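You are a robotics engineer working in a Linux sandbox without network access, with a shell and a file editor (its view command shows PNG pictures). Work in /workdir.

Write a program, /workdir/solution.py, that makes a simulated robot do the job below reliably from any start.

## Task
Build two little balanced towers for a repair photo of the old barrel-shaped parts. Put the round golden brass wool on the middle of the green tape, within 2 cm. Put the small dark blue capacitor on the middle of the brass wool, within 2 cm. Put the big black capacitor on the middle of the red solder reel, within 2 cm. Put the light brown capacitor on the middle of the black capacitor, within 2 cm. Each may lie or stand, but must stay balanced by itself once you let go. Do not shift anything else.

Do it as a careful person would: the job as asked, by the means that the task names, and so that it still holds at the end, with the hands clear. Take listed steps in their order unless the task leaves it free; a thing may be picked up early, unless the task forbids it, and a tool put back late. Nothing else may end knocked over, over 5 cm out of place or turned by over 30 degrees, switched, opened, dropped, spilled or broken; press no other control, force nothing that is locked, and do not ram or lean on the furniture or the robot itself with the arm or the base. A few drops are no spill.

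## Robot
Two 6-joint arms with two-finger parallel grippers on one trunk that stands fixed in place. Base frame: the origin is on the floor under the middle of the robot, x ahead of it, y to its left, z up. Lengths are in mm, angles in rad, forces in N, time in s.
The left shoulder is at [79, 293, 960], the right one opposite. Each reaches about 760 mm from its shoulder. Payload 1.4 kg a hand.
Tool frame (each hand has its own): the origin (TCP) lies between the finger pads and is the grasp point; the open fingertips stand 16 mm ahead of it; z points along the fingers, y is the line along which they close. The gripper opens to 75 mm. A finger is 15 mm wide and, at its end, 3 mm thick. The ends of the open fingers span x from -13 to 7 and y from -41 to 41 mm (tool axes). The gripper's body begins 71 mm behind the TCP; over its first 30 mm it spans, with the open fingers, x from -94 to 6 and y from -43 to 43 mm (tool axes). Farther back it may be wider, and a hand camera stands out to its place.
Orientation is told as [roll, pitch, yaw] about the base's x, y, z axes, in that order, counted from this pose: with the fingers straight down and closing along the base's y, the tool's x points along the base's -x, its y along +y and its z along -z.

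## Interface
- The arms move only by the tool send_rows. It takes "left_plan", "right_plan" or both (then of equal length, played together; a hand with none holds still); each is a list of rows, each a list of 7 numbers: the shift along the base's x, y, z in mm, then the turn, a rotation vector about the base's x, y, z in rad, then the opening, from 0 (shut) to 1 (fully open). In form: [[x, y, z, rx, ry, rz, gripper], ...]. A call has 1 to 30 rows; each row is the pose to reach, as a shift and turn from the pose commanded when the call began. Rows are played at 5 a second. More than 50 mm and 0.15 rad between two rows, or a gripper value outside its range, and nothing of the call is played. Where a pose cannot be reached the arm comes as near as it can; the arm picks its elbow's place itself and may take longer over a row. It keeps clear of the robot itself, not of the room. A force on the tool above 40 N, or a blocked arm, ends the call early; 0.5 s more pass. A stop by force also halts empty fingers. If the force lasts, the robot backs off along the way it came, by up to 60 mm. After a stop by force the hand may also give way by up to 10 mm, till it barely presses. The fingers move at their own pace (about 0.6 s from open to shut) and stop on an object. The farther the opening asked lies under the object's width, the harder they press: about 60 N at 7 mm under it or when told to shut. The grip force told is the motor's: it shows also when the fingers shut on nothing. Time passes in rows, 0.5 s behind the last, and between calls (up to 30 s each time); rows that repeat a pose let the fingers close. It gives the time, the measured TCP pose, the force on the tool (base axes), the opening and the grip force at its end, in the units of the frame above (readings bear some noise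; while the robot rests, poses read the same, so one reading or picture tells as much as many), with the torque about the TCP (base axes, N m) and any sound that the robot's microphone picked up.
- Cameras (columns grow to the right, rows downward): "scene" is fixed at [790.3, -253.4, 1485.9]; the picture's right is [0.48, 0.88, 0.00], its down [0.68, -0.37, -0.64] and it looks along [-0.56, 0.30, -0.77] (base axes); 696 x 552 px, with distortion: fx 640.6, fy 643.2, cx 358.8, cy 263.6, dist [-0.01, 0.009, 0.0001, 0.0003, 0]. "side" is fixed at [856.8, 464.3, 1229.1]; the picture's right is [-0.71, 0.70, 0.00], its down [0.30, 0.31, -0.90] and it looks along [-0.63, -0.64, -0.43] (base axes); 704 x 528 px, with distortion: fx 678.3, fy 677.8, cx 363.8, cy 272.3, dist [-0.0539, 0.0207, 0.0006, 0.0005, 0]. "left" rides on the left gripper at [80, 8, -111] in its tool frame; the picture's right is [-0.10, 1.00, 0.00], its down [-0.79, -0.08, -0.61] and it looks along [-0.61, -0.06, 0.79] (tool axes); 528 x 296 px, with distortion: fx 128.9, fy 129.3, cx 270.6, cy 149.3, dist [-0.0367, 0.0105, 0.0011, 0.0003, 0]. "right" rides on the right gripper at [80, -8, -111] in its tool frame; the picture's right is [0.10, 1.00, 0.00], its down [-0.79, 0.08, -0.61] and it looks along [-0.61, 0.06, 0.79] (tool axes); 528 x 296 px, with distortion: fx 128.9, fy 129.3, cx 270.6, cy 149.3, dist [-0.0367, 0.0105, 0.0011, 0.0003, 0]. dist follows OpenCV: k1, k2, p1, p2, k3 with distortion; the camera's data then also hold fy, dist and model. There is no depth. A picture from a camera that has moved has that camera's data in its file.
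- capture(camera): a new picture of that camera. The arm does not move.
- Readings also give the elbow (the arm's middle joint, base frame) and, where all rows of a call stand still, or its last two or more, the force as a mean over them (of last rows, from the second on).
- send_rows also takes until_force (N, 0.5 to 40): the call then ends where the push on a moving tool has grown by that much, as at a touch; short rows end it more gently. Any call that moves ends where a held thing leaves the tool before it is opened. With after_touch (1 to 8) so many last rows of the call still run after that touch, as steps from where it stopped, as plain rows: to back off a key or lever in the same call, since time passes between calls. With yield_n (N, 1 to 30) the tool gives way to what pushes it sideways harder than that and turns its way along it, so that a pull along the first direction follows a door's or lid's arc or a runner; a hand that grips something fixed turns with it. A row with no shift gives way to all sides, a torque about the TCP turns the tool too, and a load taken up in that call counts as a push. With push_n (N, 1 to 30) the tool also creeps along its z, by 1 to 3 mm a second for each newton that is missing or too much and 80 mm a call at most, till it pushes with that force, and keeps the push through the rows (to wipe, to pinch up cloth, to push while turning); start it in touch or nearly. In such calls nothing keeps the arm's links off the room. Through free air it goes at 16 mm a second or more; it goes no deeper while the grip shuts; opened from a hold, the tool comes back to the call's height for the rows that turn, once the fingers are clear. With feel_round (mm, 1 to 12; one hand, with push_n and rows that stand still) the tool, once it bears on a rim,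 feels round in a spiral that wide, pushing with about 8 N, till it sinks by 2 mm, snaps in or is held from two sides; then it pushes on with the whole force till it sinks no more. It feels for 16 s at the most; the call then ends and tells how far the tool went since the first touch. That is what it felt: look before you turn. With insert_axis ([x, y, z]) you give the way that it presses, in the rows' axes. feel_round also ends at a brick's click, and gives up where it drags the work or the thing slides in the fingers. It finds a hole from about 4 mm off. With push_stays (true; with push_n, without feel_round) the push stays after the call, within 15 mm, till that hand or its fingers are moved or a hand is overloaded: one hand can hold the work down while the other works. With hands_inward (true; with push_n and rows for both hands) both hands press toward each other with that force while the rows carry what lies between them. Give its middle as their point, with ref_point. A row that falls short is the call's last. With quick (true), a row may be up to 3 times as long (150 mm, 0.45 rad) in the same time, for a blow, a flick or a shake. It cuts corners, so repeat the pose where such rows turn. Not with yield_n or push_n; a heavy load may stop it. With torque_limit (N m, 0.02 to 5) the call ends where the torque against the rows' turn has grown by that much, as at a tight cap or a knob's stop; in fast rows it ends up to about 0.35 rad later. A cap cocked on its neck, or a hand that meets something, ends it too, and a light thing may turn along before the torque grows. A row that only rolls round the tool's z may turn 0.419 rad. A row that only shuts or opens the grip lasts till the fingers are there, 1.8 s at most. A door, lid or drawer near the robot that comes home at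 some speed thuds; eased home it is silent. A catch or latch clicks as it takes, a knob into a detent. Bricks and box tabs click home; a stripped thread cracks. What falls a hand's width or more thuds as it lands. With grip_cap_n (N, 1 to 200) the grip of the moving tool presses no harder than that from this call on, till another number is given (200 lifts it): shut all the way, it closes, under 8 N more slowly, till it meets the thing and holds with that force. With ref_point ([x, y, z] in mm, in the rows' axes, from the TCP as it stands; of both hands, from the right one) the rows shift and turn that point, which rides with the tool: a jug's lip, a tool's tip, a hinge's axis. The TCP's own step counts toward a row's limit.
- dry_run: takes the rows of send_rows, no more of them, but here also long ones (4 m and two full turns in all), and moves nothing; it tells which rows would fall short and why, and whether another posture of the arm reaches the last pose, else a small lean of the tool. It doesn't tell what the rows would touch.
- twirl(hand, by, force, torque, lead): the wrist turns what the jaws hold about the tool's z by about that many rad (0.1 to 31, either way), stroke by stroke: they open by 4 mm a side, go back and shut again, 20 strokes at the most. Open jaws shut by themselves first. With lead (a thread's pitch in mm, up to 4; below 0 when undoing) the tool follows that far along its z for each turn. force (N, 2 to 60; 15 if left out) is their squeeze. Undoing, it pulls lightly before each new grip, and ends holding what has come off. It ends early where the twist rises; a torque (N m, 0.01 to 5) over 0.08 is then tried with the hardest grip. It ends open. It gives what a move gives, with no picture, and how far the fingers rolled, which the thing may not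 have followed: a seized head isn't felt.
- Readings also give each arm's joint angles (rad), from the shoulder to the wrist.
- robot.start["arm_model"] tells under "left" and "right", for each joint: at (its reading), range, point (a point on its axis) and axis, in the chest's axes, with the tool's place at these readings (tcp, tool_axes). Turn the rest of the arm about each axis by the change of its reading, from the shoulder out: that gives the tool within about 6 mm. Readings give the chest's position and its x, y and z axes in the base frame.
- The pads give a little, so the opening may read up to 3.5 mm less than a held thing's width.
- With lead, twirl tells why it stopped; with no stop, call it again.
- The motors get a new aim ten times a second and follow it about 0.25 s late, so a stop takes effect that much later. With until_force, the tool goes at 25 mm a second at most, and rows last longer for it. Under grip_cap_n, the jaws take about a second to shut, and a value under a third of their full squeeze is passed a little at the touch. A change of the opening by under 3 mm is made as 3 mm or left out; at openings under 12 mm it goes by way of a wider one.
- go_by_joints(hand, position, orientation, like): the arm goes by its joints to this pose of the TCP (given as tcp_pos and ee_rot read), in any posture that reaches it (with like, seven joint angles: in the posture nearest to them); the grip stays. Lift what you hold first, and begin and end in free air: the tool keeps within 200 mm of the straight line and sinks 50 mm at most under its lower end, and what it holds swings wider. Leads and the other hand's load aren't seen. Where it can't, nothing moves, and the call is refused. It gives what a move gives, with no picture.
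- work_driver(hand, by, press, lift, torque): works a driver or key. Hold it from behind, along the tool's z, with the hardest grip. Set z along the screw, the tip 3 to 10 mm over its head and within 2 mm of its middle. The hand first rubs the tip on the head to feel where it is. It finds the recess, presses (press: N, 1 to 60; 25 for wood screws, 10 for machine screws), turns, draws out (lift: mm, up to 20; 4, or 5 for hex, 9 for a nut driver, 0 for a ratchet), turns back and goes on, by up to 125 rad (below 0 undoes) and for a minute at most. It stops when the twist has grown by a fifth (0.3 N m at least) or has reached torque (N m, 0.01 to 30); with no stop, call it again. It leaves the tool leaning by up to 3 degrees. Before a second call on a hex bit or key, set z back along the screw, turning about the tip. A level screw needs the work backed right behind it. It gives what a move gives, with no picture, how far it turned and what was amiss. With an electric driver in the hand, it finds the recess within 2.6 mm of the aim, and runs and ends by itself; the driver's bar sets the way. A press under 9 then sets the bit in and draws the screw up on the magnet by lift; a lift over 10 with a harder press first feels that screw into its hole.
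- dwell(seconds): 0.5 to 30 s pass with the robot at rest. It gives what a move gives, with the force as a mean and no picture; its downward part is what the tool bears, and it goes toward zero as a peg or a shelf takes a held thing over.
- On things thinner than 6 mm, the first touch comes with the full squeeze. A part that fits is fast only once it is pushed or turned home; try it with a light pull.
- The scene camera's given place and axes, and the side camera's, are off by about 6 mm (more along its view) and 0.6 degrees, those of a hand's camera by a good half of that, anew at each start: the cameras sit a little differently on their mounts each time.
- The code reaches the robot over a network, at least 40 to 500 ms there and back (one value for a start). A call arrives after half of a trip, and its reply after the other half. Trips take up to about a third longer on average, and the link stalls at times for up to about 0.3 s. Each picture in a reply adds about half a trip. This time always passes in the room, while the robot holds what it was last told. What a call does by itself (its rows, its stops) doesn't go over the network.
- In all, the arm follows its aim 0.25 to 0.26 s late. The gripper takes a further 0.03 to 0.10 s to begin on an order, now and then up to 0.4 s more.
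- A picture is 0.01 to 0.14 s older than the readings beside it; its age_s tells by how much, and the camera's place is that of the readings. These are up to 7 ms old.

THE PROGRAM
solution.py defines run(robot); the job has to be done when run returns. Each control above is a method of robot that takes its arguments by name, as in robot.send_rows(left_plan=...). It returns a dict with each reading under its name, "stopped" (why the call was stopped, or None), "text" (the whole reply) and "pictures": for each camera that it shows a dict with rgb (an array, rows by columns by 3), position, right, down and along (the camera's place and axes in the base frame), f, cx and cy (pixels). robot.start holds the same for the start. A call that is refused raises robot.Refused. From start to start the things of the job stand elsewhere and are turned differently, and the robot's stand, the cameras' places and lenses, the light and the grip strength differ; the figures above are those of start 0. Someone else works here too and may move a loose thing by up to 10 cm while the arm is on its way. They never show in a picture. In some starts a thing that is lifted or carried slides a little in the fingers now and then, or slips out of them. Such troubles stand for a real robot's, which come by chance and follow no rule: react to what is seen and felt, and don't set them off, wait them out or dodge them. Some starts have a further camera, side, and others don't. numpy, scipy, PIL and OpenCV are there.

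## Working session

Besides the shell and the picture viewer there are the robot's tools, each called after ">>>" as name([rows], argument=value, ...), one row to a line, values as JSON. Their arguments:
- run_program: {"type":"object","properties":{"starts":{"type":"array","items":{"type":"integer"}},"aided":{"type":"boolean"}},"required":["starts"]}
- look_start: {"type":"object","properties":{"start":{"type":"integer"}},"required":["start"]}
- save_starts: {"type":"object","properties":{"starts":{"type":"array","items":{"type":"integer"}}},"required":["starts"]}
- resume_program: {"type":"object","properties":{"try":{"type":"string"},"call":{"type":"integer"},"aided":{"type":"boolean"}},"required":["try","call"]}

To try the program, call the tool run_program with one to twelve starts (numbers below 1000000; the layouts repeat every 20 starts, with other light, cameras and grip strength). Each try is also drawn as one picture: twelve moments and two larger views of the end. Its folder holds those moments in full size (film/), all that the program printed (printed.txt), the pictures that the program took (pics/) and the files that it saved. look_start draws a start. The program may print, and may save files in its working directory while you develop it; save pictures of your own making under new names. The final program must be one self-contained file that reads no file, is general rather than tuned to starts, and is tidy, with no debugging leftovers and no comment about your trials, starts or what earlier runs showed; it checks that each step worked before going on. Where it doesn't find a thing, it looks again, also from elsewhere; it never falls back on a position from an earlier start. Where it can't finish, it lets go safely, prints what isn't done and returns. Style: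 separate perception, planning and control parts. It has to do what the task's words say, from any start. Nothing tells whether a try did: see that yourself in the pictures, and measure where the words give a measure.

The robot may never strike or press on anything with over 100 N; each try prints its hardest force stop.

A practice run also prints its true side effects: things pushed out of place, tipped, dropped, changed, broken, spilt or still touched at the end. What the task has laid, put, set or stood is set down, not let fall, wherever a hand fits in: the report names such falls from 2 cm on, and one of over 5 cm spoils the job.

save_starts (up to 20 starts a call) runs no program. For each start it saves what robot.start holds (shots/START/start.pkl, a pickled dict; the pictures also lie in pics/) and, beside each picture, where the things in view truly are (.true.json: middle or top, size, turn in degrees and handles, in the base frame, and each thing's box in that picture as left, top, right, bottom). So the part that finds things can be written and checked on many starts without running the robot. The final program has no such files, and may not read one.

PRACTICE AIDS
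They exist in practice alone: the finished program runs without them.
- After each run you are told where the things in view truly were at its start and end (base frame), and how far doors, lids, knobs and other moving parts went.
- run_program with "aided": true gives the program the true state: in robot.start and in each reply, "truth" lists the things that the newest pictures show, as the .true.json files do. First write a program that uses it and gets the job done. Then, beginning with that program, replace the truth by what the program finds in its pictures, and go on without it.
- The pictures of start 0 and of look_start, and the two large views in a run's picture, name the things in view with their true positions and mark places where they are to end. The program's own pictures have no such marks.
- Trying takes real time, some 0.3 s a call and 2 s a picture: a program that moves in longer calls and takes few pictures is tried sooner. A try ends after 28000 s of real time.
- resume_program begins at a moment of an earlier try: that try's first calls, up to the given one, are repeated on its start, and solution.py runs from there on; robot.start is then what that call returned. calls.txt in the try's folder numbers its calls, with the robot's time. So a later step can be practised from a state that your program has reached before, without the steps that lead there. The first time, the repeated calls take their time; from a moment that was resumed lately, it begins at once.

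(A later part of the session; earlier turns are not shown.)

```bash
cd /workdir; cat src/a_head.py src/b_see.py
```

```text
"""Build two towers: tape, brass wool, blue capacitor; reel, black capacitor, brown capacitor.

Lengths are in mm and angles in rad. The parts are: geometry, perception, planning, control.
"""
from collections import namedtuple
from itertools import product

import cv2
import numpy as np
from scipy.linalg import block_diag
from scipy.ndimage import map_coordinates
from scipy.optimize import minimize
from scipy.spatial.transform import Rotation as Rot

# ======================================================================================
# Geometry: poses, the things of the job and the gripper
# ======================================================================================

UP = np.array([0.0, 0.0, 1.0])
FINGERS_DOWN = np.diag([-1.0, 1.0, -1.0])
HANDS = ("left", "right")
STEPS = (("wool", "tape"), ("blue", "wool"), ("black", "reel"), ("brown", "black"))


def wrap(angle, period=2 * np.pi):
    return (angle + period / 2) % period - period / 2


def turn(axis, angle):
    return Rot.from_rotvec(np.multiply.outer(angle, axis)).as_matrix()


def spin(rotvec):
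    return Rot.from_rotvec(rotvec).as_matrix()


def rotvec(matrix):
    return Rot.from_matrix(matrix).as_rotvec()


def lying(yaw, roll=0.0):
    """Axes of a capacitor on its side: z along the barrel, the stripe on top at roll 0."""
    return Rot.from_euler("ZXY", [yaw, roll, np.pi / 2]).as_matrix()


def standing(twist):
    """Axes of a capacitor on end, with its leads up."""
    return turn(UP, twist) @ np.diag([1.0, -1.0, -1.0])


def yaw_of(pose):
    return np.arctan2(pose.R[1, 2], pose.R[0, 2])


def roll_of(pose):
    return np.arctan2(pose.R[2, 1], -pose.R[2, 0])


def tool_axes(heading, lean, bank=0.0):
    """Tool axes with the fingers leaning toward the heading; at bank 0 the closing line is level."""
    angles = np.stack(np.broadcast_arrays(heading, bank, np.negative(lean)), -1)
    return Rot.from_euler("ZXY", angles).as_matrix() @ FINGERS_DOWN


def tool_angles(axes):
    heading, bank, pitch = Rot.from_matrix(axes @ FINGERS_DOWN).as_euler("ZXY")
    return np.array([heading, -pitch, bank])


class Pose(namedtuple("Pose", "p R")):
    """A place and three axes (the columns of R). A change of pose is a shift and a rotation vector."""

    def __matmul__(self, other):
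        return Pose(self.p + self.R @ other.p, self.R @ other.R)

    def inverse(self):
        return Pose(-self.p @ self.R, self.R.T)

    def apply(self, points):
        return self.p + np.asarray(points) @ self.R.T

    def shifted(self, shift):
        return Pose(self.p + shift, self.R)

    def backed(self, distance):
        return Pose(self.p - distance * self.R[..., 2], self.R)

    def nudged(self, change):
        return Pose(self.p + change[:3], spin(change[3:]) @ self.R)

    def minus(self, other):
        return np.concatenate([self.p - other.p, rotvec(self.R @ other.R.T)])


# A thing is a few cylinders along its own z. The colours serve only to find it.
Part = namedtuple("Part", "radius low high wall top ring_colour hole ring stripe offset",
                  defaults=(None, None, 0.0, 0.0, 0.0, 0.0))
Kind = namedtuple("Kind", "title parts below above radius length roughness grain", defaults=(0.0,))
Body = namedtuple("Body", "name pose")
MAT, WHITE, SHADE = (68, 66, 72), (235, 235, 235), (60, 45, 38)


def capacitor(title, radius, length, stripe, lead_gap, colour, dome=()):
    end = length / 2
    body = Part(radius, -end, end, colour, colour, (95, 95, 100), ring=0.78 * radius, stripe=stripe)
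    leads = [Part(0.55, -end - 3.5, 0.0, (170, 170, 170), offset=s * lead_gap / 2) for s in (-1, 1)]
    return Kind(title, (body, *leads, *dome), radius, radius, radius, length, 1.7)


KINDS = {
    "tape": Kind("green tape", (
        Part(31.1, -9.5, 9.5, (50, 135, 60), (125, 210, 130), (240, 230, 205), 16.8, 20.2),), 9.5, 9.5, 31.0, 0.0, 1.0),
    "reel": Kind("red reel", (
        Part(28.0, -14.0, -11.5, (185, 45, 50)),
        Part(24.0, -14.0, 11.0, (165, 140, 140), hole=8.0),
        Part(28.0, 11.0, 13.5, (200, 50, 55), (240, 95, 100), hole=8.0)), 14.0, 14.0, 28.0, 0.0, 1.0),
    "wool": Kind("brass wool", (
        Part(21.0, -12.0, 4.0, (90, 65, 35), (125, 95, 55)),
        Part(18.0, 0.0, 12.0, (150, 115, 60))), 12.0, 17.0, 23.0, 0.0, 4.0, 2.0),
    "brown": capacitor("light brown capacitor", 9.0, 28.0, 2.5, 7.5, (220, 190, 140),
                       [Part(6.0, 0.0, 16.5, (150, 140, 140))]),
    "black": capacitor("big black capacitor", 11.0, 33.6, 3.0, 9.5, (62, 62, 62)),
    "blue": capacitor("dark blue capacitor", 8.0, 24.6, 2.4, 7.0, (55, 58, 92)),
}
FACET = np.pi / 4


def on_end(body):
    return KINDS[body.name].length > 0 and abs(body.pose.R[2, 2]) > 0.7


def on_side(body):
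    return KINDS[body.name].length > 0 and not on_end(body)


def must_be_laid_over(body):
    """A capacitor on end has its leads up, so it can bear nothing."""
    return on_end(body) and any(lower == body.name for _, lower in STEPS)


def coincide(body, other):
    return body.name == other.name and np.linalg.norm(body.pose.p - other.pose.p) < 15


def foot(name, axes):
    """Height of a thing's centre over its lowest point."""
    kind, upright = KINDS[name], min(abs(axes[2, 2]), 1.0)
    if not kind.length:
        return kind.below
    return kind.radius * np.sqrt(1 - upright ** 2) + upright * max(part.high for part in kind.parts)


def settled(body):
    """The nearest axes in which a thing can rest: a capacitor lies on one of eight flats, or stands."""
    if on_side(body):
        return lying(yaw_of(body.pose), FACET * np.round(roll_of(body.pose) / FACET))
    return standing(np.arctan2(body.pose.R[1, 0], body.pose.R[0, 0])) if on_end(body) else np.eye(3)


def resting(name, x, y, level, axes):
    return Body(name, Pose(np.array([x, y, level + foot(name, axes)]), axes))


# The left gripper in its tool frame, fully open; the right one is its mirror image.
OPEN_WIDTH = 75.0
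LEFT_MOUNT = Pose(np.array([80.35, 7.9, -110.9]), Rot.from_euler("xyz", [-37.75, 0, 95.6], True).as_matrix())
# Its straight edges: the finger they ride on (0: the body), then both ends.
GRIPPER_EDGES = np.array([
    (-1, 5.2, -41.8, 10.0, 5.0, -45.0, -5.7), (-1, 4.8, -46.4, -9.7, 5.1, -62.6, -50.8),
    (-1, 5.5, -37.6, 4.7, 10.8, -37.4, -54.6), (-1, -8.1, -37.2, 13.8, -47.5, -37.5, -42.2),
    (-1, 6.2, -61.1, -60.5, 6.3, -43.1, -60.5), (-1, -0.1, -45.2, -57.9, -20.7, -45.4, -58.1),
    (-1, -1.3, -66.8, -58.1, -51.1, -67.5, -58.0), (1, 1.1, 36.6, 13.5, -34.5, 37.5, -31.8),
    (1, 7.4, 37.6, 0.1, 15.8, 37.4, -61.0), (1, 4.9, 46.5, -10.0, 4.8, 60.8, -44.3),
    (1, 6.0, 61.0, -48.5, 5.8, 61.5, -61.8), (1, 5.7, 28.2, -63.0, 6.8, 58.6, -61.5),
    (1, 5.9, 34.0, -67.6, 6.1, 60.6, -68.1), (1, -6.8, 69.1, -63.8, -45.8, 69.4, -63.8),
    (0, 3.8, -23.4, -78.8, 3.9, 23.4, -78.9), (0, 2.0, -18.4, -83.5, 2.0, -9.4, -83.5),
    (0, 2.1, 17.0, -83.5, 2.1, 26.3, -83.8), (0, 2.0, -17.9, -88.3, 2.0, -8.9, -88.4),
    (0, 2.0, -1.0, -88.4, 2.1, 9.4, -88.4), (0, 2.1, 17.0, -88.3, 2.0, 25.4, -88.4),
    (0, -35.9, -26.6, -86.5, -36.0, -26.1, -98.7), (0, -36.0, 27.6, -87.7, -36.1, 27.0, -99.3),
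    (0, -10.1, -33.4, -87.1, -51.5, -33.9, -86.9), (0, -9.3, 35.8, -86.8, -55.6, 34.8, -87.2),
])
# Balls that cover the shut hand: the finger they ride on, centre and radius.
HULL = np.array([(side, x, side * y, z, radius) for side in (-1, 1) for x, y, z, radius in (
    (-2, 0, 11, 5), (-7, 0, -3, 9), (-12, 2, -24, 14), (-20, 6, -50, 22), (-22, 12, -72, 26))] + [
    (0, -25, 0, -100, 45), (0, -72, -25, -80, 24), (0, -72, 25, -80, 24), (0, -60, 0, -170, 50),
    (0, 0, 0, -170, 45), (0, 45, 0, -112, 16), (0, 88, 0, -116, 22)], float)


def hull(tool, width):
    """Centres of the hand's balls, for one tool pose or many."""
    centres = HULL[:, 1:4] + np.outer(HULL[:, 0], [0, width / 2, 0])
    return tool.p[..., None, :] + centres @ np.swapaxes(tool.R, -1, -2)


class Kinematics:
    """Closed-form inverse kinematics of one arm, from the robot's own arm model."""

    JOINTS = [0, 1, 3, 4, 5, 6]

    def __init__(self, model, chest):
        self.at, self.limits, self.axes = (np.array(model[key], float)[self.JOINTS] for key in ("at", "range", "axis"))
        self.axes /= np.linalg.norm(self.axes, axis=1, keepdims=True)
        self.points = np.array(model["point"])[self.JOINTS] + chest
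        self.base = self.points[0]
        self.tool = Rot.from_matrix(np.array(model["tool_axes"]).T).as_matrix()
        side, swing, roll = self.axes[1], self.axes[4], self.axes[5]
        wrist = self.points[5] + roll * ((self.points[4] - self.points[5]) @ roll)
        self.wrist_in_tool = (wrist - model["tcp"] - chest) @ self.tool
        ahead = np.cross(side, UP)
        self.pan = np.arctan2(ahead[1], ahead[0])
        chain = np.vstack([self.points[1:4], wrist]) - self.base
        chain = chain @ ahead + 1j * chain[:, 2]
        self.shoulder, self.links = chain[0], np.diff(chain)
        self.wrist_frame = np.column_stack([side, swing, np.cross(side, swing)])
        self.roll_sign = np.sign(roll @ self.wrist_frame[:, 2])
        self.swing_offset = np.arcsin(self.roll_sign * roll @ side)

    def azimuth(self, point):
        return np.arctan2(point[..., 1] - self.base[1], point[..., 0] - self.base[0])

    def solve(self, tool):
        """Joint angles for one tool pose or many, and the reach left over (below 0: too far)."""
        wrist = tool.p + tool.R @ self.wrist_in_tool
        pan = wrap(self.azimuth(wrist) - self.pan)
        rest = turn(UP, -pan) @ tool.R @ self.tool.T @ turn(self.axes[4], self.swing_offset)
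        rest = self.wrist_frame.T @ rest @ self.wrist_frame
        pitch = np.arctan2(-rest[..., 1, 2], rest[..., 2, 2])
        swing = np.arcsin(np.clip(rest[..., 0, 2], -1, 1)) - self.swing_offset
        roll = np.arctan2(-rest[..., 0, 1], rest[..., 0, 0]) * self.roll_sign
        x, y, z = np.moveaxis(wrist - self.base, -1, 0)
        span = np.hypot(x, y) + 1j * z - self.links[2] * np.exp(-1j * pitch) - self.shoulder
        upper, fore, distance = abs(self.links[0]), abs(self.links[1]), abs(span)
        lift = np.arccos(np.clip((upper ** 2 + distance ** 2 - fore ** 2) / (2 * upper * distance), -1, 1))
        bend = np.arccos(np.clip((distance ** 2 - upper ** 2 - fore ** 2) / (2 * upper * fore), -1, 1))
        first = np.angle(self.links[0]) - np.angle(span) - lift
        second = bend - np.angle(self.links[0] / self.links[1])
        angles = self.at + np.stack([pan * self.axes[0, 2], first, second, pitch - first - second, swing, roll], -1)
        angles[..., 5] = wrap(angles[..., 5])
        return angles, upper + fore - distance

    def slopes(self, tool):
        """How far each joint (rows) turns for a small shift or turn of the tool."""
        steps = np.repeat([0.1, 0.001], 3)
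        moved = np.array([self.solve(tool.nudged(step))[0] for step in np.diag(steps)])
        return wrap(moved - self.solve(tool)[0]).T / steps

    def skeleton(self, tool):
        """Shoulder, elbow, the forearm's end and the wrist."""
        angles, points = self.solve(tool)[0] - self.at, self.points[1:4].copy()
        for joint in (2, 1, 0):
            pivot = self.points[joint]
            points[joint:] = pivot + (points[joint:] - pivot) @ turn(self.axes[joint], angles[joint]).T
        return np.vstack([points, tool.apply(self.wrist_in_tool)])
from a_head import *
# ======================================================================================
# Perception: pictures, and matching the things' shapes to them
# ======================================================================================

SECTORS = 8
INNER, STRIPE, BOTTOM, RING, TOP, LABELS = range(SECTORS, SECTORS + 6)
SUBPIXELS = np.array([[i + 0.5, 3 * i % 7 + 0.5] for i in range(7)]) / 7 - 0.5
Fit = namedtuple("Fit", "pose amounts covariance score noise")


class View:
    """A picture, its lens, the camera's pose (axes: right, down, along) and what hides parts of it."""

    def __init__(self, camera, picture):
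        self.camera = camera
        self.rgb = np.asarray(picture["rgb"], np.float32)
        axes = np.column_stack([picture[key] for key in ("right", "down", "along")])
        self.pose = Pose(np.array(picture["position"], float), Rot.from_matrix(axes).as_matrix())
        self.f = picture["f"]
        self.lens = np.array([[self.f, 0, picture["cx"]], [0, picture.get("fy", self.f), picture["cy"]], [0, 0, 1]])
        self.dist = np.array(picture.get("dist", np.zeros(5)), float)
        self.size = np.array(self.rgb.shape[1::-1])
        self.hidden = np.zeros(self.rgb.shape[:2], np.uint8)

    def project(self, points, pose=None):
        pose = pose or self.pose
        local = (np.reshape(points, (-1, 3)) - pose.p) @ pose.R
        flat = np.clip(local[:, :2] / np.maximum(local[:, 2:], 1.0), -3, 3)
        flat = np.column_stack([flat, np.ones(len(flat))])
        return cv2.projectPoints(flat, np.zeros(3), np.zeros(3), self.lens, self.dist)[0][:, 0]

    def rays(self, pixels):
        flat = cv2.undistortPoints(np.reshape(pixels, (-1, 1, 2)).astype(np.float32), self.lens, self.dist)[:, 0]
        return np.column_stack([flat, np.ones(len(flat))]) @ self.pose.R.T

    def on_level(self, pixels, height):
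        rays = self.rays(pixels)
        return self.pose.p + rays * (height - self.pose.p[2]) / np.minimum(rays[:, 2:], -1e-3)

    def pixel_size(self, point):
        return max((point - self.pose.p) @ self.pose.R[:, 2], 1.0) / self.f

    def box(self, body):
        angles = np.arange(12) * np.pi / 6
        circle = np.column_stack([np.cos(angles), np.sin(angles), np.zeros(12)])
        rims = [part.radius * circle + end * UP for part in KINDS[body.name].parts for end in (part.low, part.high)]
        pixels = self.project(body.pose.apply(np.vstack(rims)))
        return pixels.min(0), pixels.max(0)

    def shows(self, body):
        low, high = self.box(body)
        return (self.pixel_size(body.pose.p) * self.f > 45 and np.max(high - low) < 150
                and np.all(low > -0.2 * (high - low)) and np.all(high < self.size + 0.2 * (high - low)))

    def hide_gripper(self, tool, width):
        """Mark what a hand camera's own gripper hides."""
        pad = [(7, -1, 19), (-9, -1, 18), (-64, -1, -32), (-30, 0, -62), (15, 0, -62)]
        back = [(7, 0, 19), (7, 5, 19), (7, 10, -8), (7, 26, -46), (7, 28, -62), (7, 28, -70), (-50, 34, -66),
                (-20, 4, -62), (13, 0, -62)]
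        faces = [(np.array(face) + [0, width / 2, 0]) * [1, side, 1] for face in (pad, back) for side in (-1, 1)]
        faces.append([(7, -44, -61), (7, 44, -61), (7, 44, -88), (-20, 34, -170), (-20, -34, -170), (7, -44, -88)])
        for face in faces:
            cv2.fillPoly(self.hidden, [np.round(self.project(tool.apply(face)) * 4).astype(np.int32)], 1, shift=2)

    def arm_mask(self, kinematics, tool, width):
        """What an arm that does not carry this camera hides."""
        joints, mask = kinematics.skeleton(tool), np.zeros_like(self.hidden)
        links = np.linspace(joints[:-1], joints[1:], 10).reshape(-1, 3)
        for centre, radius in zip([*hull(tool, width), *links], [*HULL[:, 4] + 10] + [48] * len(links)):
            if (centre - self.pose.p) @ self.pose.R[:, 2] > radius:
                pixel = np.round(self.project(centre)[0]).astype(int)
                cv2.circle(mask, pixel.tolist(), int(radius / self.pixel_size(centre)), 1, -1)
        return mask


def cast(body, eye, rays):
    """Depth and surface label where each ray meets a body. Wall labels run on smoothly round it."""
    origin = ((eye - body.pose.p) @ body.pose.R).astype(np.float32)
    direction = body.pose.R.T.astype(np.float32) @ rays
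    depth = np.full(rays.shape[1], np.inf, np.float32)
    label = np.zeros_like(depth)
    level = np.maximum(direction[0] ** 2 + direction[1] ** 2, 1e-9)
    for index, part in enumerate(KINDS[body.name].parts):
        ox, oy = origin[0], origin[1] - part.offset
        middle = -(ox * direction[0] + oy * direction[1]) / level
        miss = (ox * ox + oy * oy) / level - middle * middle
        hit = np.flatnonzero(miss * level < part.radius ** 2)
        (dx, dy, dz), middle, miss, scale = direction[:, hit], middle[hit], miss[hit], level[hit]
        half = np.sqrt(np.maximum(part.radius ** 2 / scale - miss, 0))
        ends = (np.array([[part.low], [part.high]], np.float32) - origin[2]) / np.where(dz == 0, 1e-9, dz)
        t = np.maximum(ends.min(0), middle - half)
        on_end = t > middle - half
        radius = np.hypot(ox + t * dx, oy + t * dy)
        inside = on_end & (radius < part.hole)
        t = np.where(inside, middle + np.sqrt(np.maximum(part.hole ** 2 / scale - miss, 0)), t)
        x, y = ox + t * dx, oy + t * dy
        surface = np.minimum(np.arctan2(y, -x) * (SECTORS / 2 / np.pi) % SECTORS, SECTORS - 1e-3)
        surface[(x < 0) & (np.abs(y) < part.stripe)] = STRIPE
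        surface = np.where(on_end, np.where(dz > 0, BOTTOM, np.where(radius < part.ring, RING, TOP)), surface)
        surface[inside] = INNER
        front = (t > 0) & (t < np.minimum(ends.max(0), middle + half)) & (t < depth[hit])
        depth[hit[front]], label[hit[front]] = t[front], surface[front] + index * LABELS
    return depth, label


def glare(view, body):
    """From 0 to 1: how much the end of a standing capacitor mirrors the light, which comes from above."""
    toward = view.pose.p - body.pose.p
    return on_end(body) * (toward[2] / np.linalg.norm(toward)) ** 16


def palette(view, body):
    """A colour for each surface label."""
    (side, bottom), shine = (0.7, 1.2) if on_end(body) else (1.0, 0.6), 200 * glare(view, body)
    return np.array([colour for part in KINDS[body.name].parts for colour in [
        *[np.multiply(side, part.wall)] * SECTORS, SHADE, WHITE, np.multiply(bottom, part.wall) + shine,
        part.ring_colour or part.wall, part.top or part.wall]], np.float32).clip(0, 255)


class Patch:
    """The pixels round one body, in which it can be drawn among its neighbours."""

    def __init__(self, view, body, others, margin=5):
        low, high = view.box(body)
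        self.view, self.name = view, body.name
        self.low = np.clip(np.floor(low - margin), 0, view.size - 2).astype(int)
        self.high = np.clip(np.ceil(high + margin + 1), self.low + 2, view.size).astype(int)
        window = np.s_[self.low[1]:self.high[1], self.low[0]:self.high[0]]
        self.shape = tuple(self.high - self.low)[::-1]
        self.pixels = np.mgrid[window].reshape(2, -1)[::-1].T
        self.image, self.open = view.rgb[window].reshape(-1, 3), view.hidden[window].ravel() == 0
        self.rays = view.rays(self.pixels[:, None] + SUBPIXELS).T.astype(np.float32, order="C")
        self.depth = np.full(self.rays.shape[1], np.inf, np.float32)
        self.label = np.zeros_like(self.depth)
        self.colours = palette(view, body)
        self.own = len(self.colours)
        for other in others:
            low, high = view.box(other)
            if other.name != body.name and np.all(low < self.high) and np.all(high > self.low):
                depth, label = cast(other, view.pose.p, self.rays)
                self.label = np.where(depth < self.depth, label + len(self.colours), self.label)
                self.depth = np.minimum(depth, self.depth)
                self.colours = np.vstack([self.colours, palette(view, other)])

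    def coverage(self, pose):
        """Share of each pixel (rows) that each surface (columns) takes, with the body at this pose or absent."""
        depth, label = self.depth, self.label
        if pose is not None:
            depth, label = cast(Body(self.name, pose), self.view.pose.p, self.rays)
            depth, label = np.minimum(depth, self.depth), np.where(depth < self.depth, label, self.label)
        hit = np.flatnonzero(np.isfinite(depth))
        first = label[hit].astype(int)
        share = label[hit] - first
        second = np.where(first % LABELS == SECTORS - 1, first + 1 - SECTORS, first + (share > 0))
        row, cells = hit // len(SUBPIXELS) * len(self.colours), len(self.pixels) * len(self.colours)
        total = np.bincount(row + first, 1 - share, cells) + np.bincount(row + second, share, cells)
        return total.reshape(len(self.pixels), -1).astype(np.float32) / len(SUBPIXELS)

    def soften(self, layers, blur):
        layers = np.ascontiguousarray(layers, np.float32).reshape(*self.shape, -1)
        return cv2.GaussianBlur(layers, (0, 0), blur).reshape(len(self.pixels), -1)

    def widen(self, shares, margin):
        disc = cv2.getStructuringElement(cv2.MORPH_ELLIPSE, (2 * margin + 1,) * 2)
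        return cv2.dilate((shares.sum(1) > 0.2).astype(np.uint8).reshape(self.shape), disc).ravel() > 0

    def template(self, pose):
        return self.soften(MAT + self.coverage(pose) @ (self.colours - np.float32(MAT)), 0.8)

    def score(self, pose, region):
        """How well the body accounts for what its neighbours leave unexplained in a region."""
        blur = max(KINDS[self.name].grain / self.view.pixel_size(pose.p), 0.1)
        without = self.soften(self.coverage(None), np.hypot(0.8, blur))
        without = np.column_stack([without, np.ones(len(without))])[region]
        both = self.soften(np.hstack([self.template(pose), self.image]), blur)[region]
        both = both - without @ np.linalg.solve(without.T @ without + 0.01 * np.eye(without.shape[1]), without.T @ both)
        shared, power = (both[:, :3] * both[:, 3:]).sum(), (both[:, :3] ** 2).sum() + 1
        return likeness(shared / np.sqrt(power * (both[:, 3:] ** 2).sum() + 1), shared / power)


def likeness(correlation, gain):
    """A correlation, marked down where the contrast is far from the expected one."""
    return correlation * np.clip(np.minimum(gain / 0.35, 2.2 / np.maximum(gain, 1e-3)), 0, 1)


def share_in_sight(view, body, others):
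    """How much of a body neither its neighbours nor the robot should hide."""
    if not view.shows(body):
        return 0.0
    patch = Patch(view, body, others, margin=0)
    whole = np.isfinite(cast(body, view.pose.p, patch.rays)[0]).sum() / len(SUBPIXELS)
    return patch.coverage(body.pose)[patch.open, :patch.own].sum() / (whole + 1)


def match(view, body, reach, others):
    """Likeness of the picture to the body for each shift of up to reach pixels."""
    patch = Patch(view, body, others, margin=3)
    (x0, y0), (x1, y1) = patch.low, patch.high + 2 * reach
    image = cv2.copyMakeBorder(view.rgb, *[reach] * 4, cv2.BORDER_CONSTANT, value=MAT)[y0:y1, x0:x1]
    template = patch.template(body.pose).reshape(*patch.shape, 3)
    template -= template.mean((0, 1))
    gain = cv2.matchTemplate(image, template, cv2.TM_CCOEFF) / ((template ** 2).sum() + 1)
    return likeness(cv2.matchTemplate(image, template, cv2.TM_CCOEFF_NORMED), gain)


def fit(view, body, moves, prior, others, start=None):
    """Refine a body's pose along the given moves (rows), all its surface colours and the blur being free.

    prior is the covariance of the moves' amounts. The amounts and covariance given back are what
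    the picture alone tells.
    """
    def posed(values):
        return body.pose.nudged(values @ moves)

    def design(values, softness):
        cover = patch.soften(patch.coverage(posed(values))[:, used], softness)
        return np.hstack([cover, (1 - cover.sum(1, keepdims=True)) * ramp])

    amounts, blur = np.zeros(len(moves)) if start is None else start, 0.7
    sight_line = (body.pose.p - view.pose.p) / np.linalg.norm(body.pose.p - view.pose.p)
    sweep = np.linalg.norm(np.cross(moves[:, :3], sight_line), axis=1) + 0.1 * np.linalg.norm(moves[:, :3], axis=1)
    steps = 0.5 / (sweep / view.pixel_size(body.pose.p) + 14 * np.linalg.norm(moves[:, 3:], axis=1))
    stiffness = block_diag(np.linalg.inv(prior / np.outer(steps, steps)), 0.15)
    for count in range(9):
        if count in (0, 2):
            patch = Patch(view, Body(body.name, posed(amounts)), others)
            coverage = patch.coverage(posed(amounts))
            region, used, trust = patch.widen(coverage[:, :patch.own], 3) & patch.open, coverage.sum(0) > 0.3, 1.0
            ramp = (patch.pixels - patch.pixels.mean(0)) / np.ptp(patch.pixels, axis=0)
            ramp = np.column_stack([np.ones(len(ramp)), ramp, ramp ** 2, ramp.prod(1)])
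            if region.sum() < 25 or not used.any():
                return None
        weight = (region * trust)[:, None]
        basis = design(amounts, blur)
        solve = np.linalg.solve(basis.T @ (basis * weight) + 0.02 * np.eye(basis.shape[1]), (basis * weight).T)
        target = patch.image - np.average(patch.image, 0, weight[:, 0])
        colours = solve @ target
        residual = target - basis @ colours
        noise = residual.T @ (residual * weight) / weight.sum()
        whiten = np.linalg.cholesky(np.linalg.inv(noise + (0.1 * np.trace(noise) + 4) * np.eye(3)))
        slopes = [(design(amounts + step, blur) - design(amounts - step, blur)) / 2 for step in np.diag(steps)]
        slopes = [slope @ colours for slope in slopes + [design(amounts, blur + 0.1) - basis]]
        slopes = np.array([((slope - basis @ (solve @ slope)) @ whiten * np.sqrt(weight / 4)).ravel()
                           for slope in slopes])
        information, state = slopes @ slopes.T, np.append(amounts / steps, 10 * (blur - 0.7))
        pull = slopes @ (residual @ whiten * np.sqrt(weight / 4)).ravel()
        change = np.linalg.solve(information + stiffness + 0.02 * np.eye(len(state)), pull - stiffness @ state)
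        change /= max(1.0, np.abs(change[:-1]).max() / 3)
        amounts, blur = amounts + change[:-1] * steps, np.clip(blur + 0.1 * change[-1], 0.4, 1.6)
        trust = 1 / (1 + ((residual @ whiten) ** 2).sum(1) / 9)
        if count > 1 and np.abs(change[:-1]).max() < 0.15:
            break
    covariance = np.linalg.inv(information + np.diag([1e-3] * len(moves) + [0.15]))
    alone = (state + change + covariance @ stiffness @ (state + change))[:-1] * steps
    return Fit(posed(amounts), alone, covariance[:-1, :-1] * np.outer(steps, steps),
               patch.score(posed(amounts), region), np.sqrt(np.mean(residual[region] ** 2)))


def compare(view, bodies, others):
    """What each of several poses of one body leaves unexplained in the same pixels."""
    patch = Patch(view, bodies[0], others, margin=int(14 / view.pixel_size(bodies[0].pose.p)) + 3)
    coverages = [patch.coverage(body.pose) for body in bodies]
    region = patch.widen(sum(coverages)[:, :patch.own], 2) & patch.open
    misfits = []
    for coverage in coverages:
        cover = patch.soften(coverage, 0.8)
        ground = (1 - cover.sum(1, keepdims=True)) * (patch.pixels - patch.pixels.mean(0)) / 20
        basis = np.column_stack([cover, ground, np.ones(len(cover))])[region]
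        colours = np.linalg.solve(basis.T @ basis + 0.2 * np.eye(basis.shape[1]), basis.T @ patch.image[region])
        misfits.append(np.sum((patch.image[region] - basis @ colours) ** 2))
    return np.array(misfits)


def gripper_mirror(hand):
    return np.diag([1.0, 1.0 if hand == "left" else -1.0, 1.0])


def nominal_mount(hand):
    mirror = gripper_mirror(hand)
    return Pose(mirror @ LEFT_MOUNT.p, mirror @ LEFT_MOUNT.R @ np.diag([mirror[1, 1], 1, 1]))


def fit_mount(hand, shots):
    """Where the hand camera truly sits, from the gripper's edges in some (view, opening) pairs."""
    mirror, nominal = gripper_mirror(hand), nominal_mount(hand)
    along = np.linspace(0, 1, 12)[:, None]
    prepared = []
    for view, width in shots:
        grey = cv2.GaussianBlur(np.log(view.rgb.mean(2) + 15), (0, 0), 0.7)
        points = GRIPPER_EDGES[:, None, 1:4] * (1 - along) + GRIPPER_EDGES[:, None, 4:] * along
        points[..., 1] += GRIPPER_EDGES[:, :1] * (width - OPEN_WIDTH) / 2
        gradients = [cv2.Sobel(grey, cv2.CV_32F, *order) / 8 for order in ((1, 0), (0, 1))]
        prepared.append((view, points @ mirror, gradients))

    def cost(change):
        mount, total = nominal.nudged(change), 0.0
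        for view, points, gradients in prepared:
            pixels = view.project(points, mount).reshape(len(points), -1, 2)
            run = pixels[:, -1] - pixels[:, 0]
            length = np.linalg.norm(run, axis=1, keepdims=True)
            gx, gy = (map_coordinates(g, [pixels[..., 1], pixels[..., 0]], order=1) for g in gradients)
            contrast = np.abs(np.clip((gx * run[:, 1:] - gy * run[:, :1]) / length, -0.15, 0.15).mean(1))
            total += np.sqrt((contrast + 0.003) * length[:, 0]).sum()
        return 0.05 * ((change / ([2.5] * 3 + [0.004] * 3)) ** 2).sum() - total

    shifts = product(range(-9, 10), range(-9, 10), range(-6, 7, 3))
    grid = [np.append(nominal.R @ shift, np.zeros(3)) for shift in shifts]
    simplex = np.vstack([np.zeros(6), np.diag([1.0] * 3 + [0.004] * 3)])
    fits = [minimize(cost, guess, method="Nelder-Mead",
                     options={"initial_simplex": guess + simplex, "xatol": 0.03, "fatol": 0.002})
            for guess in sorted(grid, key=cost)[:3]]
    return nominal.nudged(min(fits, key=lambda result: result.fun).x)
```

```bash
cd /workdir; cat src/c_find.py src/d_world.py
```

```text
from b_see import *
# ======================================================================================
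# Perception: searching for a thing
# ======================================================================================

# Only first guesses: the height of the bench is measured, and the hand cameras look beyond the area.
BENCH = 780.0
WORK_AREA = ((280.0, 680.0), (-375.0, 375.0))
LEVEL_MOVES = np.eye(6)[[0, 1, 5]]
# A thing against the mat, as logarithms: its tint (red and blue over green), the leeway of that and
# how much brighter it is at most. Then how many times steeper than the mat's grain its outline is.
LOOKS = {"tape": ((-0.35, -0.35), 0.5, 2.0, 3.5), "reel": ((0.5, 0.0), 0.7, 2.0, 4.0),
         "wool": ((0.17, -0.42), 0.18, 1.0, 2.5), "brown": ((0.11, -0.25), 0.18, 2.0, 5.5),
         "black": ((0.02, -0.03), 0.13, 0.15, 2.6), "blue": ((-0.02, 0.16), 0.17, 0.25, 2.6)}
ENOUGH = 0.72
Spot = namedtuple("Spot", "x y level reach support")
Find = namedtuple("Find", "quality body support")


def postures(name, fallen=False):
    """Axes to look for a thing in. A capacitor that may have fallen lies on any flat, or stands."""
    if not KINDS[name].length:
        return [np.eye(3)]
    yaws = np.arange(10) * np.pi / 10
    if not fallen:
        return [lying(yaw) for yaw in yaws]
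    return ([lying(yaw, FACET * count) for yaw in yaws for count in (0, -1, 1, -2, 2, 4)]
            + [standing(FACET * count) for count in range(8)])


def tiles(area, pitch, level, support=None):
    xs, ys = (np.linspace(low + pitch / 2, high - pitch / 2, int(np.ceil((high - low) / pitch))) for low, high in area)
    return [Spot(x, y, level, 0.7 * pitch, support) for x in xs for y in ys]


def overlaps(body, others):
    kind = KINDS[body.name]
    for other in others:
        offset, theirs = body.pose.p - other.pose.p, KINDS[other.name]
        if (np.linalg.norm(offset[:2]) < kind.radius + theirs.radius - 4
                and 5 - kind.above - theirs.below < offset[2] < kind.below + theirs.above - 5):
            return True
    return False


def peaks(view, name, spots, others, fallen):
    """Rough places near the spots where the picture is like the thing."""
    found = []
    for spot, axes in product(spots, postures(name, fallen)):
        body = resting(name, *spot[:3], axes)
        if not view.shows(body):
            continue
        reach = int(min(spot.reach / view.pixel_size(body.pose.p) + 2, 90))
        scores = match(view, body, reach, others if spot.support else ())
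        for _ in range(3):
            _, score, _, peak = cv2.minMaxLoc(scores)
            cv2.circle(scores, peak, 10, 0, -1)
            pixel = view.project(body.pose.p)[0] + peak - reach
            moved = Body(name, Pose(view.on_level(pixel, body.pose.p[2])[0], body.pose.R))
            column, row = np.clip(pixel, 0, view.size - 1).astype(int)
            if (score > 0.25 and np.abs(moved.pose.p - body.pose.p).max() < spot.reach
                    and not view.hidden[row, column] and not overlaps(moved, others)):
                found.append(Find(score, moved, spot.support))
    return found


def quality(view, body, others, support):
    """From 0 to 1: has the picture this thing's pattern, size, colour and a closed outline here?

    Colour counts only on the bench and out of the glare, for a glossy thing mirrors its support.
    """
    sight_line = body.pose.p - view.pose.p
    moves = np.vstack([LEVEL_MOVES, np.append(sight_line, np.zeros(3))])
    sized = fit(view, body, moves, np.diag([6, 6, 0.3, 0.15]) ** 2, others)
    if sized is None or not view.shows(body):
        return 0.0
    size_error = np.log(np.linalg.norm(sized.pose.p - view.pose.p) / np.linalg.norm(sight_line))
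    margin = int(8 / view.pixel_size(body.pose.p)) + 2
    patch = Patch(view, body, others, margin=margin)
    coverage = patch.coverage(body.pose)
    own = coverage[:, :patch.own]
    inside = patch.soften(own.sum(1), 0.8)[:, 0]
    near = patch.widen(own, margin) & patch.open
    core = near & (inside > 0.8) & (patch.soften(own[:, STRIPE], 0.8)[:, 0] < 0.2)
    around = near & ~patch.widen(own, 2)
    mat = around & ~patch.widen(coverage, 2)
    rim = near & (np.abs(inside - 0.5) < 0.3)
    if min(core.sum(), around.sum(), rim.sum()) < 5:
        return 0.0
    shade, (tint, leeway, brightest, sharpness) = np.log(patch.image + 8), LOOKS[body.name]
    errors = [size_error / 0.09]
    if mat.sum() > 20 and not support and glare(view, body) < 0.05:
        dim = patch.image.max(1) <= max(235, np.percentile(patch.image[core].max(1), 25))
        red, green, blue = (shade[core & dim] - np.median(shade[mat], 0)).T
        errors += [*(np.median([red - green, blue - green], axis=1) - tint) / leeway,
                   max(np.median(green) - brightest, 0) / 0.25]
    slopes = np.linalg.norm(np.gradient(patch.soften(shade, 0.6).reshape(*patch.shape, 3), axis=(0, 1)), axis=(0, 3))
    outline = np.median(slopes.ravel()[rim]) / (np.median(slopes.ravel()[around]) + 1e-3)
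    score = patch.score(body.pose, near)
    DEBUG.append((score, *(errors + [0] * 3)[:4], outline))
    return score * np.exp(-0.5 * np.sum(np.square(errors))) * min(outline / sharpness, 1)
DEBUG = []


def reversed_body(body):
    return Body(body.name, Pose(body.pose.p, turn(UP, np.pi) @ body.pose.R @ turn(UP, -2 * roll_of(body.pose))))


def search(view, name, spots, others, fallen, suspicion):
    """All that could be the thing near the spots, the likeliest first. Suspicion lowers a find's quality."""
    tried, found, (most, apart) = [], [], (16, 4) if fallen else (7, 14)
    guesses = sorted(peaks(view, name, spots, others, fallen), key=lambda find: suspicion(find.body) - find.quality)
    for _, body, support in guesses:
        rivals = [old for old, under in tried if under == support]
        if len(rivals) == (4 if support else most) or any(
                np.linalg.norm(body.pose.p - old.pose.p) < apart and on_end(body) == on_end(old) for old in rivals):
            continue
        tried.append((body, support))
        fits = [fit(view, option, LEVEL_MOVES, np.diag([6, 6, 0.3]) ** 2, others)
                for option in ([body, reversed_body(body)] if on_side(body) else [body])]
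        if all(fits):
            body = Body(name, min(fits, key=lambda result: result.noise).pose)
            found.append(Find(quality(view, body, others, support) - suspicion(body), body, support))
        if not fallen and any(find.quality > ENOUGH for find in found):
            break
    return sorted(found, key=lambda find: -find.quality)


class Backdrop:
    """A fixed camera's picture with all the things found: what else lies about, and what has changed since."""

    def __init__(self, view, bodies):
        self.view, self.shade = view, self.shades(view)
        self.known = view.hidden == 0
        for body in bodies:
            self.known[self.window(body, 4)] = False
        mat = cv2.medianBlur(view.rgb.astype(np.uint8), 61)
        self.clutter = self.known & ((self.shade - np.log(mat + 8.0)).max(2) > 0.45)
        self.same = np.zeros_like(self.known)

    @staticmethod
    def shades(view):
        return np.log(cv2.GaussianBlur(view.rgb, (0, 0), 1) + 8)

    def window(self, body, margin=0.0):
        grow = margin / self.view.pixel_size(body.pose.p)
        low, high = np.maximum(np.array(self.view.box(body)) + [[-grow], [grow + 1]], 0).astype(int)
        return np.s_[low[1]:high[1], low[0]:high[0]]

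    def compare(self, view):
        change = self.shades(view) - self.shade
        change -= np.median(change, (0, 1))
        self.view, self.same = view, self.known & (view.hidden == 0) & (np.abs(change).max(2) < 0.12)

    def expire(self):
        self.same[:] = False

    def blind(self, body):
        window = self.known[self.window(body)]
        return window.sum() < 0.5 * window.size

    def unchanged(self, body):
        window = self.same[self.window(body)]
        return window.sum() > 0.9 * window.size

    def cluttered(self, body, margin):
        return self.clutter[self.window(body, margin)].sum() * self.view.pixel_size(body.pose.p) ** 2 > 60
from c_find import *
# ======================================================================================
# Perception: keeping track of hands and things
# ======================================================================================

HAND_ERROR = np.repeat([5.0, 0.05], 3)
HAND_PLAY = np.repeat([0.4, 0.003], 3)
CAMERA_ERROR = np.array([4.0, 4.0, 7.0, 0.008, 0.008, 0.008])
# How far a thing may have crept, unseen, before a hand comes to it.
DRIFT = np.array([3.0, 3.0, 0.0, 0.0, 0.0, 0.08])
LEAST_SCORE, LEAST_QUALITY, MOST_SURPRISE = 0.33, 0.25, 18.0
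Sighting = namedtuple("Sighting", "body fit rows noise surprise")


class World:
    """Poses of the bench, cameras, hands and things, with one joint covariance (a Kalman filter).

    The pose of a held thing is kept in the tool frame of the hand that holds it.
    """

    NAMES = ("bench", "scene", "side", *HANDS, *KINDS)

    def __init__(self, start):
        chest = np.array(start["chest position"])
        self.kinematics = {hand: Kinematics(start["arm_model"][hand], chest) for hand in HANDS}
        self.mounts = {hand: nominal_mount(hand) for hand in HANDS}
        self.covariance = np.zeros((6 * len(self.NAMES),) * 2)
        self.poses, self.readings, self.widths = {}, {}, {}
        self.supports, self.doubted, self.sought, self.fallen = {}, set(), set(), set()
        self.refuted, self.attempts = [], []
        self.held = self.holder = self.held_lean = self.laying_over = self.backdrop = None
        self.reset("bench", Pose(BENCH * UP, np.eye(3)), [0, 0, 4, 0, 0, 0])
        for hand in HANDS:
            self.follow(hand, start)

    def block(self, name):
        first = 6 * self.NAMES.index(name)
        return slice(first, first + 6)

    def reset(self, name, pose, spread, axes=np.eye(3)):
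        part, root = self.block(name), block_diag(axes, axes) * spread
        self.poses[name] = pose
        self.covariance[part] = self.covariance[:, part] = 0
        self.covariance[part, part] = root @ root.T

    def loosen(self, name, spread):
        self.covariance[self.block(name), self.block(name)] += np.diag(np.square(spread))

    def surprise(self, rows, innovation, noise):
        return innovation @ np.linalg.solve(rows @ self.covariance @ rows.T + noise, innovation)

    def update(self, rows, innovation, noise):
        total = rows @ self.covariance @ rows.T + noise * max(1.0, self.surprise(rows, innovation, noise) / 8)
        gain = np.linalg.solve(total, rows @ self.covariance).T
        self.covariance -= gain @ total @ gain.T
        for name, change in zip(self.NAMES, (gain @ innovation).reshape(-1, 6)):
            if name in self.poses:
                self.poses[name] = self.poses[name].nudged(change)

    def follow(self, hand, reply):
        """Move a hand as its readings tell. What was learnt of their error fades with the way gone."""
        axes = Rot.from_euler("xyz", reply[f"{hand}_ee_rot"]).as_matrix() @ FINGERS_DOWN
        reading, part = Pose(np.array(reply[f"{hand}_tcp_pos"], float), axes), self.block(hand)
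        if hand in self.readings:
            way, angle = np.linalg.norm(reading.minus(self.readings[hand]).reshape(2, 3), axis=1)
            kept = np.exp(-0.5 * np.repeat([way / 300 + angle / 2, way / 700 + angle / 2.2], 3) ** 2)
            self.poses[hand] = reading.nudged(kept * self.poses[hand].minus(self.readings[hand]))
            self.covariance[part] *= kept[:, None]
            self.covariance[:, part] *= kept
            self.loosen(hand, np.hypot(np.sqrt(1 - kept ** 2) * HAND_ERROR, HAND_PLAY))
        else:
            self.reset(hand, reading, HAND_ERROR)
        self.readings[hand], self.widths[hand] = reading, reply[f"{hand}_gripper_width"]

    # ---- where things are

    def knows(self, name):
        return name in self.supports and name not in self.doubted

    def body(self, name):
        return Body(name, self.poses[self.holder] @ self.poses[name] if name == self.held else self.poses[name])

    def bodies(self, *left_out):
        return [self.body(name) for name in KINDS if (self.knows(name) or name == self.held) and name not in left_out]

    def tower(self, name):
        """A thing and all that lies under it."""
        return [name, *self.tower(self.supports.get(name))] if name else []

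    def level(self, support):
        """Height of a thing's top, or of the bench."""
        return self.poses["bench"].p[2] + sum(KINDS[name].below + KINDS[name].above for name in self.tower(support))

    def rest(self, body, support, spread):
        """Take a body to rest on a support (None: the bench)."""
        name, pose = resting(body.name, *body.pose.p[:2], self.level(support), settled(body))
        self.reset(name, pose, [spread, spread, 100, 0.008, 0.008, spread / 25])
        self.supports[name] = support
        rows = np.zeros((1, len(self.covariance)))
        rows[0, [self.block(name).start + 2, self.block("bench").start + 2]] = 1, -1
        self.update(rows, np.zeros(1), np.array([[0.3 ** 2]]))

    def take(self, hand, name):
        """The jaws have shut on a thing, which centres and squares it."""
        tool, pose = self.poses[hand], self.poses[name]
        heading, lean, _ = tool_angles(tool.R)
        askew = wrap(yaw_of(pose) - heading, np.pi) if on_side(Body(name, pose)) else 0.0
        axes = tool_axes(heading, lean).T @ turn(UP, -askew) @ pose.R
        self.held, self.holder, self.held_lean = name, hand, lean
        self.laying_over = must_be_laid_over(Body(name, pose))
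        self.reset(name, Pose((pose.p - tool.p) @ tool.R * [1, 0, 1], axes), np.zeros(6))
        del self.supports[name]

    def let_go(self, support):
        """The held thing has left the hand. It counts as lying on the support once it is seen there."""
        body, self.held = self.body(self.held), None
        self.rest(body, support, 3.0)
        self.doubted.add(body.name)
        if not support:
            self.fallen.add(body.name)

    # ---- what pictures tell

    def camera(self, name):
        return self.poses[name] @ self.mounts[name] if name in HANDS else self.poses[name]

    def view(self, camera, picture):
        view = View(camera, picture)
        if camera not in self.poses:
            self.reset(camera, view.pose, CAMERA_ERROR, view.pose.R)
        view.pose = self.camera(camera)
        for hand in HANDS:
            if hand == camera:
                view.hide_gripper(self.poses[hand], self.widths[hand])
            else:
                view.hidden |= view.arm_mask(self.kinematics[hand], self.poses[hand], self.widths[hand])
        return view

    def in_sight(self, view, name):
        body = self.body(name)
        return (view.pixel_size(body.pose.p) < KINDS[name].radius / 3.5
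                and share_in_sight(view, body, self.bodies(name)) > 0.35)

    def sight(self, view, name):
        """Fit a thing in a picture, within the doubt about it and about the camera."""
        body, kind, others = self.body(name), KINDS[name], self.bodies(name)
        rows = np.zeros((6, len(self.covariance)))
        rows[:, self.block(name)], rows[:, self.block(view.camera)] = np.eye(6), -np.eye(6)
        rows[:3, self.block(view.camera)][:, 3:] = np.cross(np.eye(3), body.pose.p - self.poses[view.camera].p)
        distance, pixel = np.linalg.norm(body.pose.p - view.pose.p), view.pixel_size(body.pose.p)
        along = (body.pose.p - view.pose.p) / distance
        across = np.cross(view.pose.R[:, 1], along)
        across /= np.linalg.norm(across)
        moves = block_diag([across, np.cross(along, across), along], body.pose.R.T)[:6 if kind.length else 5]
        rows = moves @ rows
        floor = np.array([0.18 * pixel] * 2 + [0.012 * distance] + [0.025] * 3)[:len(moves)]
        prior = rows @ self.covariance @ rows.T + np.diag(floor ** 2)
        # Shadows falsify a thing's apparent size and turn more than its place.
        floor *= kind.roughness * np.repeat([1, 2.5], [2, len(moves) - 2])
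        to_pixels = (view.project(body.pose.p + moves[:2, :3]) - view.project(body.pose.p)).T
        spread = to_pixels @ prior[:2, :2] @ to_pixels.T
        reach, start = int(min(3.2 * np.sqrt(np.linalg.eigvalsh(spread)[1]), 60)), None
        if reach > 3:
            shifts = np.mgrid[-reach:reach + 1, -reach:reach + 1].reshape(2, -1)[::-1].T
            scores = match(view, body, reach, others).ravel() - 0.015 * (shifts @ np.linalg.inv(spread) * shifts).sum(1)
            start = prior[:, :2] @ np.linalg.solve(to_pixels @ prior[:2, :2], shifts[scores.argmax()])
        result = fit(view, body, moves, prior, others, start)
        if result is None:
            return None
        noise = result.covariance + np.diag(floor ** 2)
        surprise = self.surprise(rows, result.amounts, noise)
        TRACE(self, view, name, result, surprise)
        if surprise > MOST_SURPRISE or result.score < LEAST_SCORE + 0.02 * surprise:
            return None
        return Sighting(Body(name, result.pose), result, rows, noise, surprise)

    def state(self):
        return dict(self.poses), self.covariance.copy()

    def restore(self, state):
        self.poses, self.covariance = dict(state[0]), state[1].copy()

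    def second_thoughts(self, view, name, first):
        """Allow that a thing was shifted, rolled or taken the wrong way round; gives the best sighting."""
        before, pose = self.state(), self.poses[name]
        options = [(first, before, 0.8)] if first else []
        rolls, flip = [turn(UP, FACET * count) for count in (0, -1, 1, -2, 2, -3, 3, 4)], turn([1, 0, 0], np.pi)
        turns = [*rolls[:3], flip] if KINDS[name].length else rolls[:1]
        if KINDS[name].length and name in self.fallen and not self.supports[name]:
            turns = rolls + [flip @ roll for roll in rolls]
        for change in turns:
            self.rest(Body(name, Pose(pose.p, pose.R @ change)), self.supports[name], 6.0)
            sighting = self.sight(view, name)
            if sighting and sighting.fit.score > LEAST_SCORE + 0.2:
                options.append((sighting, self.state(), 0.9 if change is turns[0] else 1.0))
            self.restore(before)
        if not options:
            return None
        misfits = compare(view, [option[0].body for option in options], self.bodies(name))
        best, state, _ = options[np.argmin(misfits * [option[2] for option in options])]
        self.restore(state)
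        return best

    def check(self, view, name, wanted=False, thorough=False):
        """Look for a thing at its place and take the sighting in. A doubted capacitor must also look the part."""
        before, sighting = self.state(), self.sight(view, name)
        if thorough or (wanted and not sighting):
            sighting = self.second_thoughts(view, name, sighting)
        if sighting:
            self.update(sighting.rows, sighting.fit.amounts, sighting.noise)
            view.pose = self.camera(view.camera)
            support = self.supports[name]
            least = LEAST_QUALITY if support else 0.6 * LEAST_QUALITY
            if (name not in self.doubted or not KINDS[name].length
                    or quality(view, self.body(name), self.bodies(name), support) > least):
                self.doubted -= set(self.tower(name))
                return True
        self.restore(before)
        view.pose = self.camera(view.camera)
        return False

    def observe(self, view, wanted=(), thorough=()):
        """Take in a picture. Gives the things seen and what bears them; a wanted one that fails to show is doubted.

        What surprises least goes first, so that a thing that was moved is not mistaken for an error of the camera.
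        """
        def oddness(name):
            sighting = self.sight(view, name)
            return sighting.surprise - 5 * sighting.fit.score if sighting else np.inf

        seen = set()
        for name in sorted((name for name in self.supports if self.in_sight(view, name)), key=oddness):
            if self.check(view, name, name in wanted, name in thorough):
                seen.update(self.tower(name))
            elif name in wanted and name not in seen:
                self.doubted.add(name)
        return seen

    def recognises(self, view, name):
        """Check from close by that a thing is there and, at the first visit, that it is no look-alike."""
        self.loosen(name, DRIFT)
        if not self.refutations(self.body(name)):
            self.doubted.add(name)
        if name in self.observe(view, [name], [name]):
            return True
        self.refute(name)
        return False

    def refute(self, name):
        """A thing is not at its place: it is to be searched for, and that place counts less from now on."""
        self.refuted.append(self.body(name))
        del self.supports[name]
        if self.backdrop and self.backdrop.blind(self.body(name)):
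            self.backdrop = None

    def refutations(self, body):
        return sum(coincide(body, earlier) for earlier in self.refuted)

    def recover(self, view, name):
        """Search a picture for a thing whose place is not known; from the second time on, also as fallen."""
        others, last, again = self.bodies(name), self.poses.get(name), name in self.sought
        self.sought.add(name)
        if again:
            self.fallen.add(name)
        spots = tiles(WORK_AREA, 50 if view.camera in HANDS else 125, self.level(None))
        spots = [spot for spot in spots if view.pixel_size(np.array(spot[:3])) < KINDS[name].radius / 4]
        for other, pose in others if again else ():
            radius = KINDS[other].radius
            roomy = (name, other) in STEPS or (not KINDS[other].length and radius > KINDS[name].radius)
            if roomy and other != self.held and name not in self.tower(other):
                spots += tiles(pose.p[:2, None] + [-radius, radius], 22, self.level(other), other)

        def suspicion(body):
            way = np.linalg.norm(body.pose.p - last.p) if last else 0.0
            unchanged = self.backdrop is not None and self.backdrop.unchanged(body)
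            return np.interp(way, [110, 300], [0, 0.25]) + 0.2 * self.refutations(body) + 0.45 * unchanged

        finds = search(view, name, spots, others, again and KINDS[name].length > 0, suspicion)
        if not finds or finds[0].quality < LEAST_QUALITY:
            return False
        self.rest(finds[0].body, finds[0].support, 30.0)
        self.doubted.add(name)
        return self.check(view, name)
def TRACE(*a): pass
```

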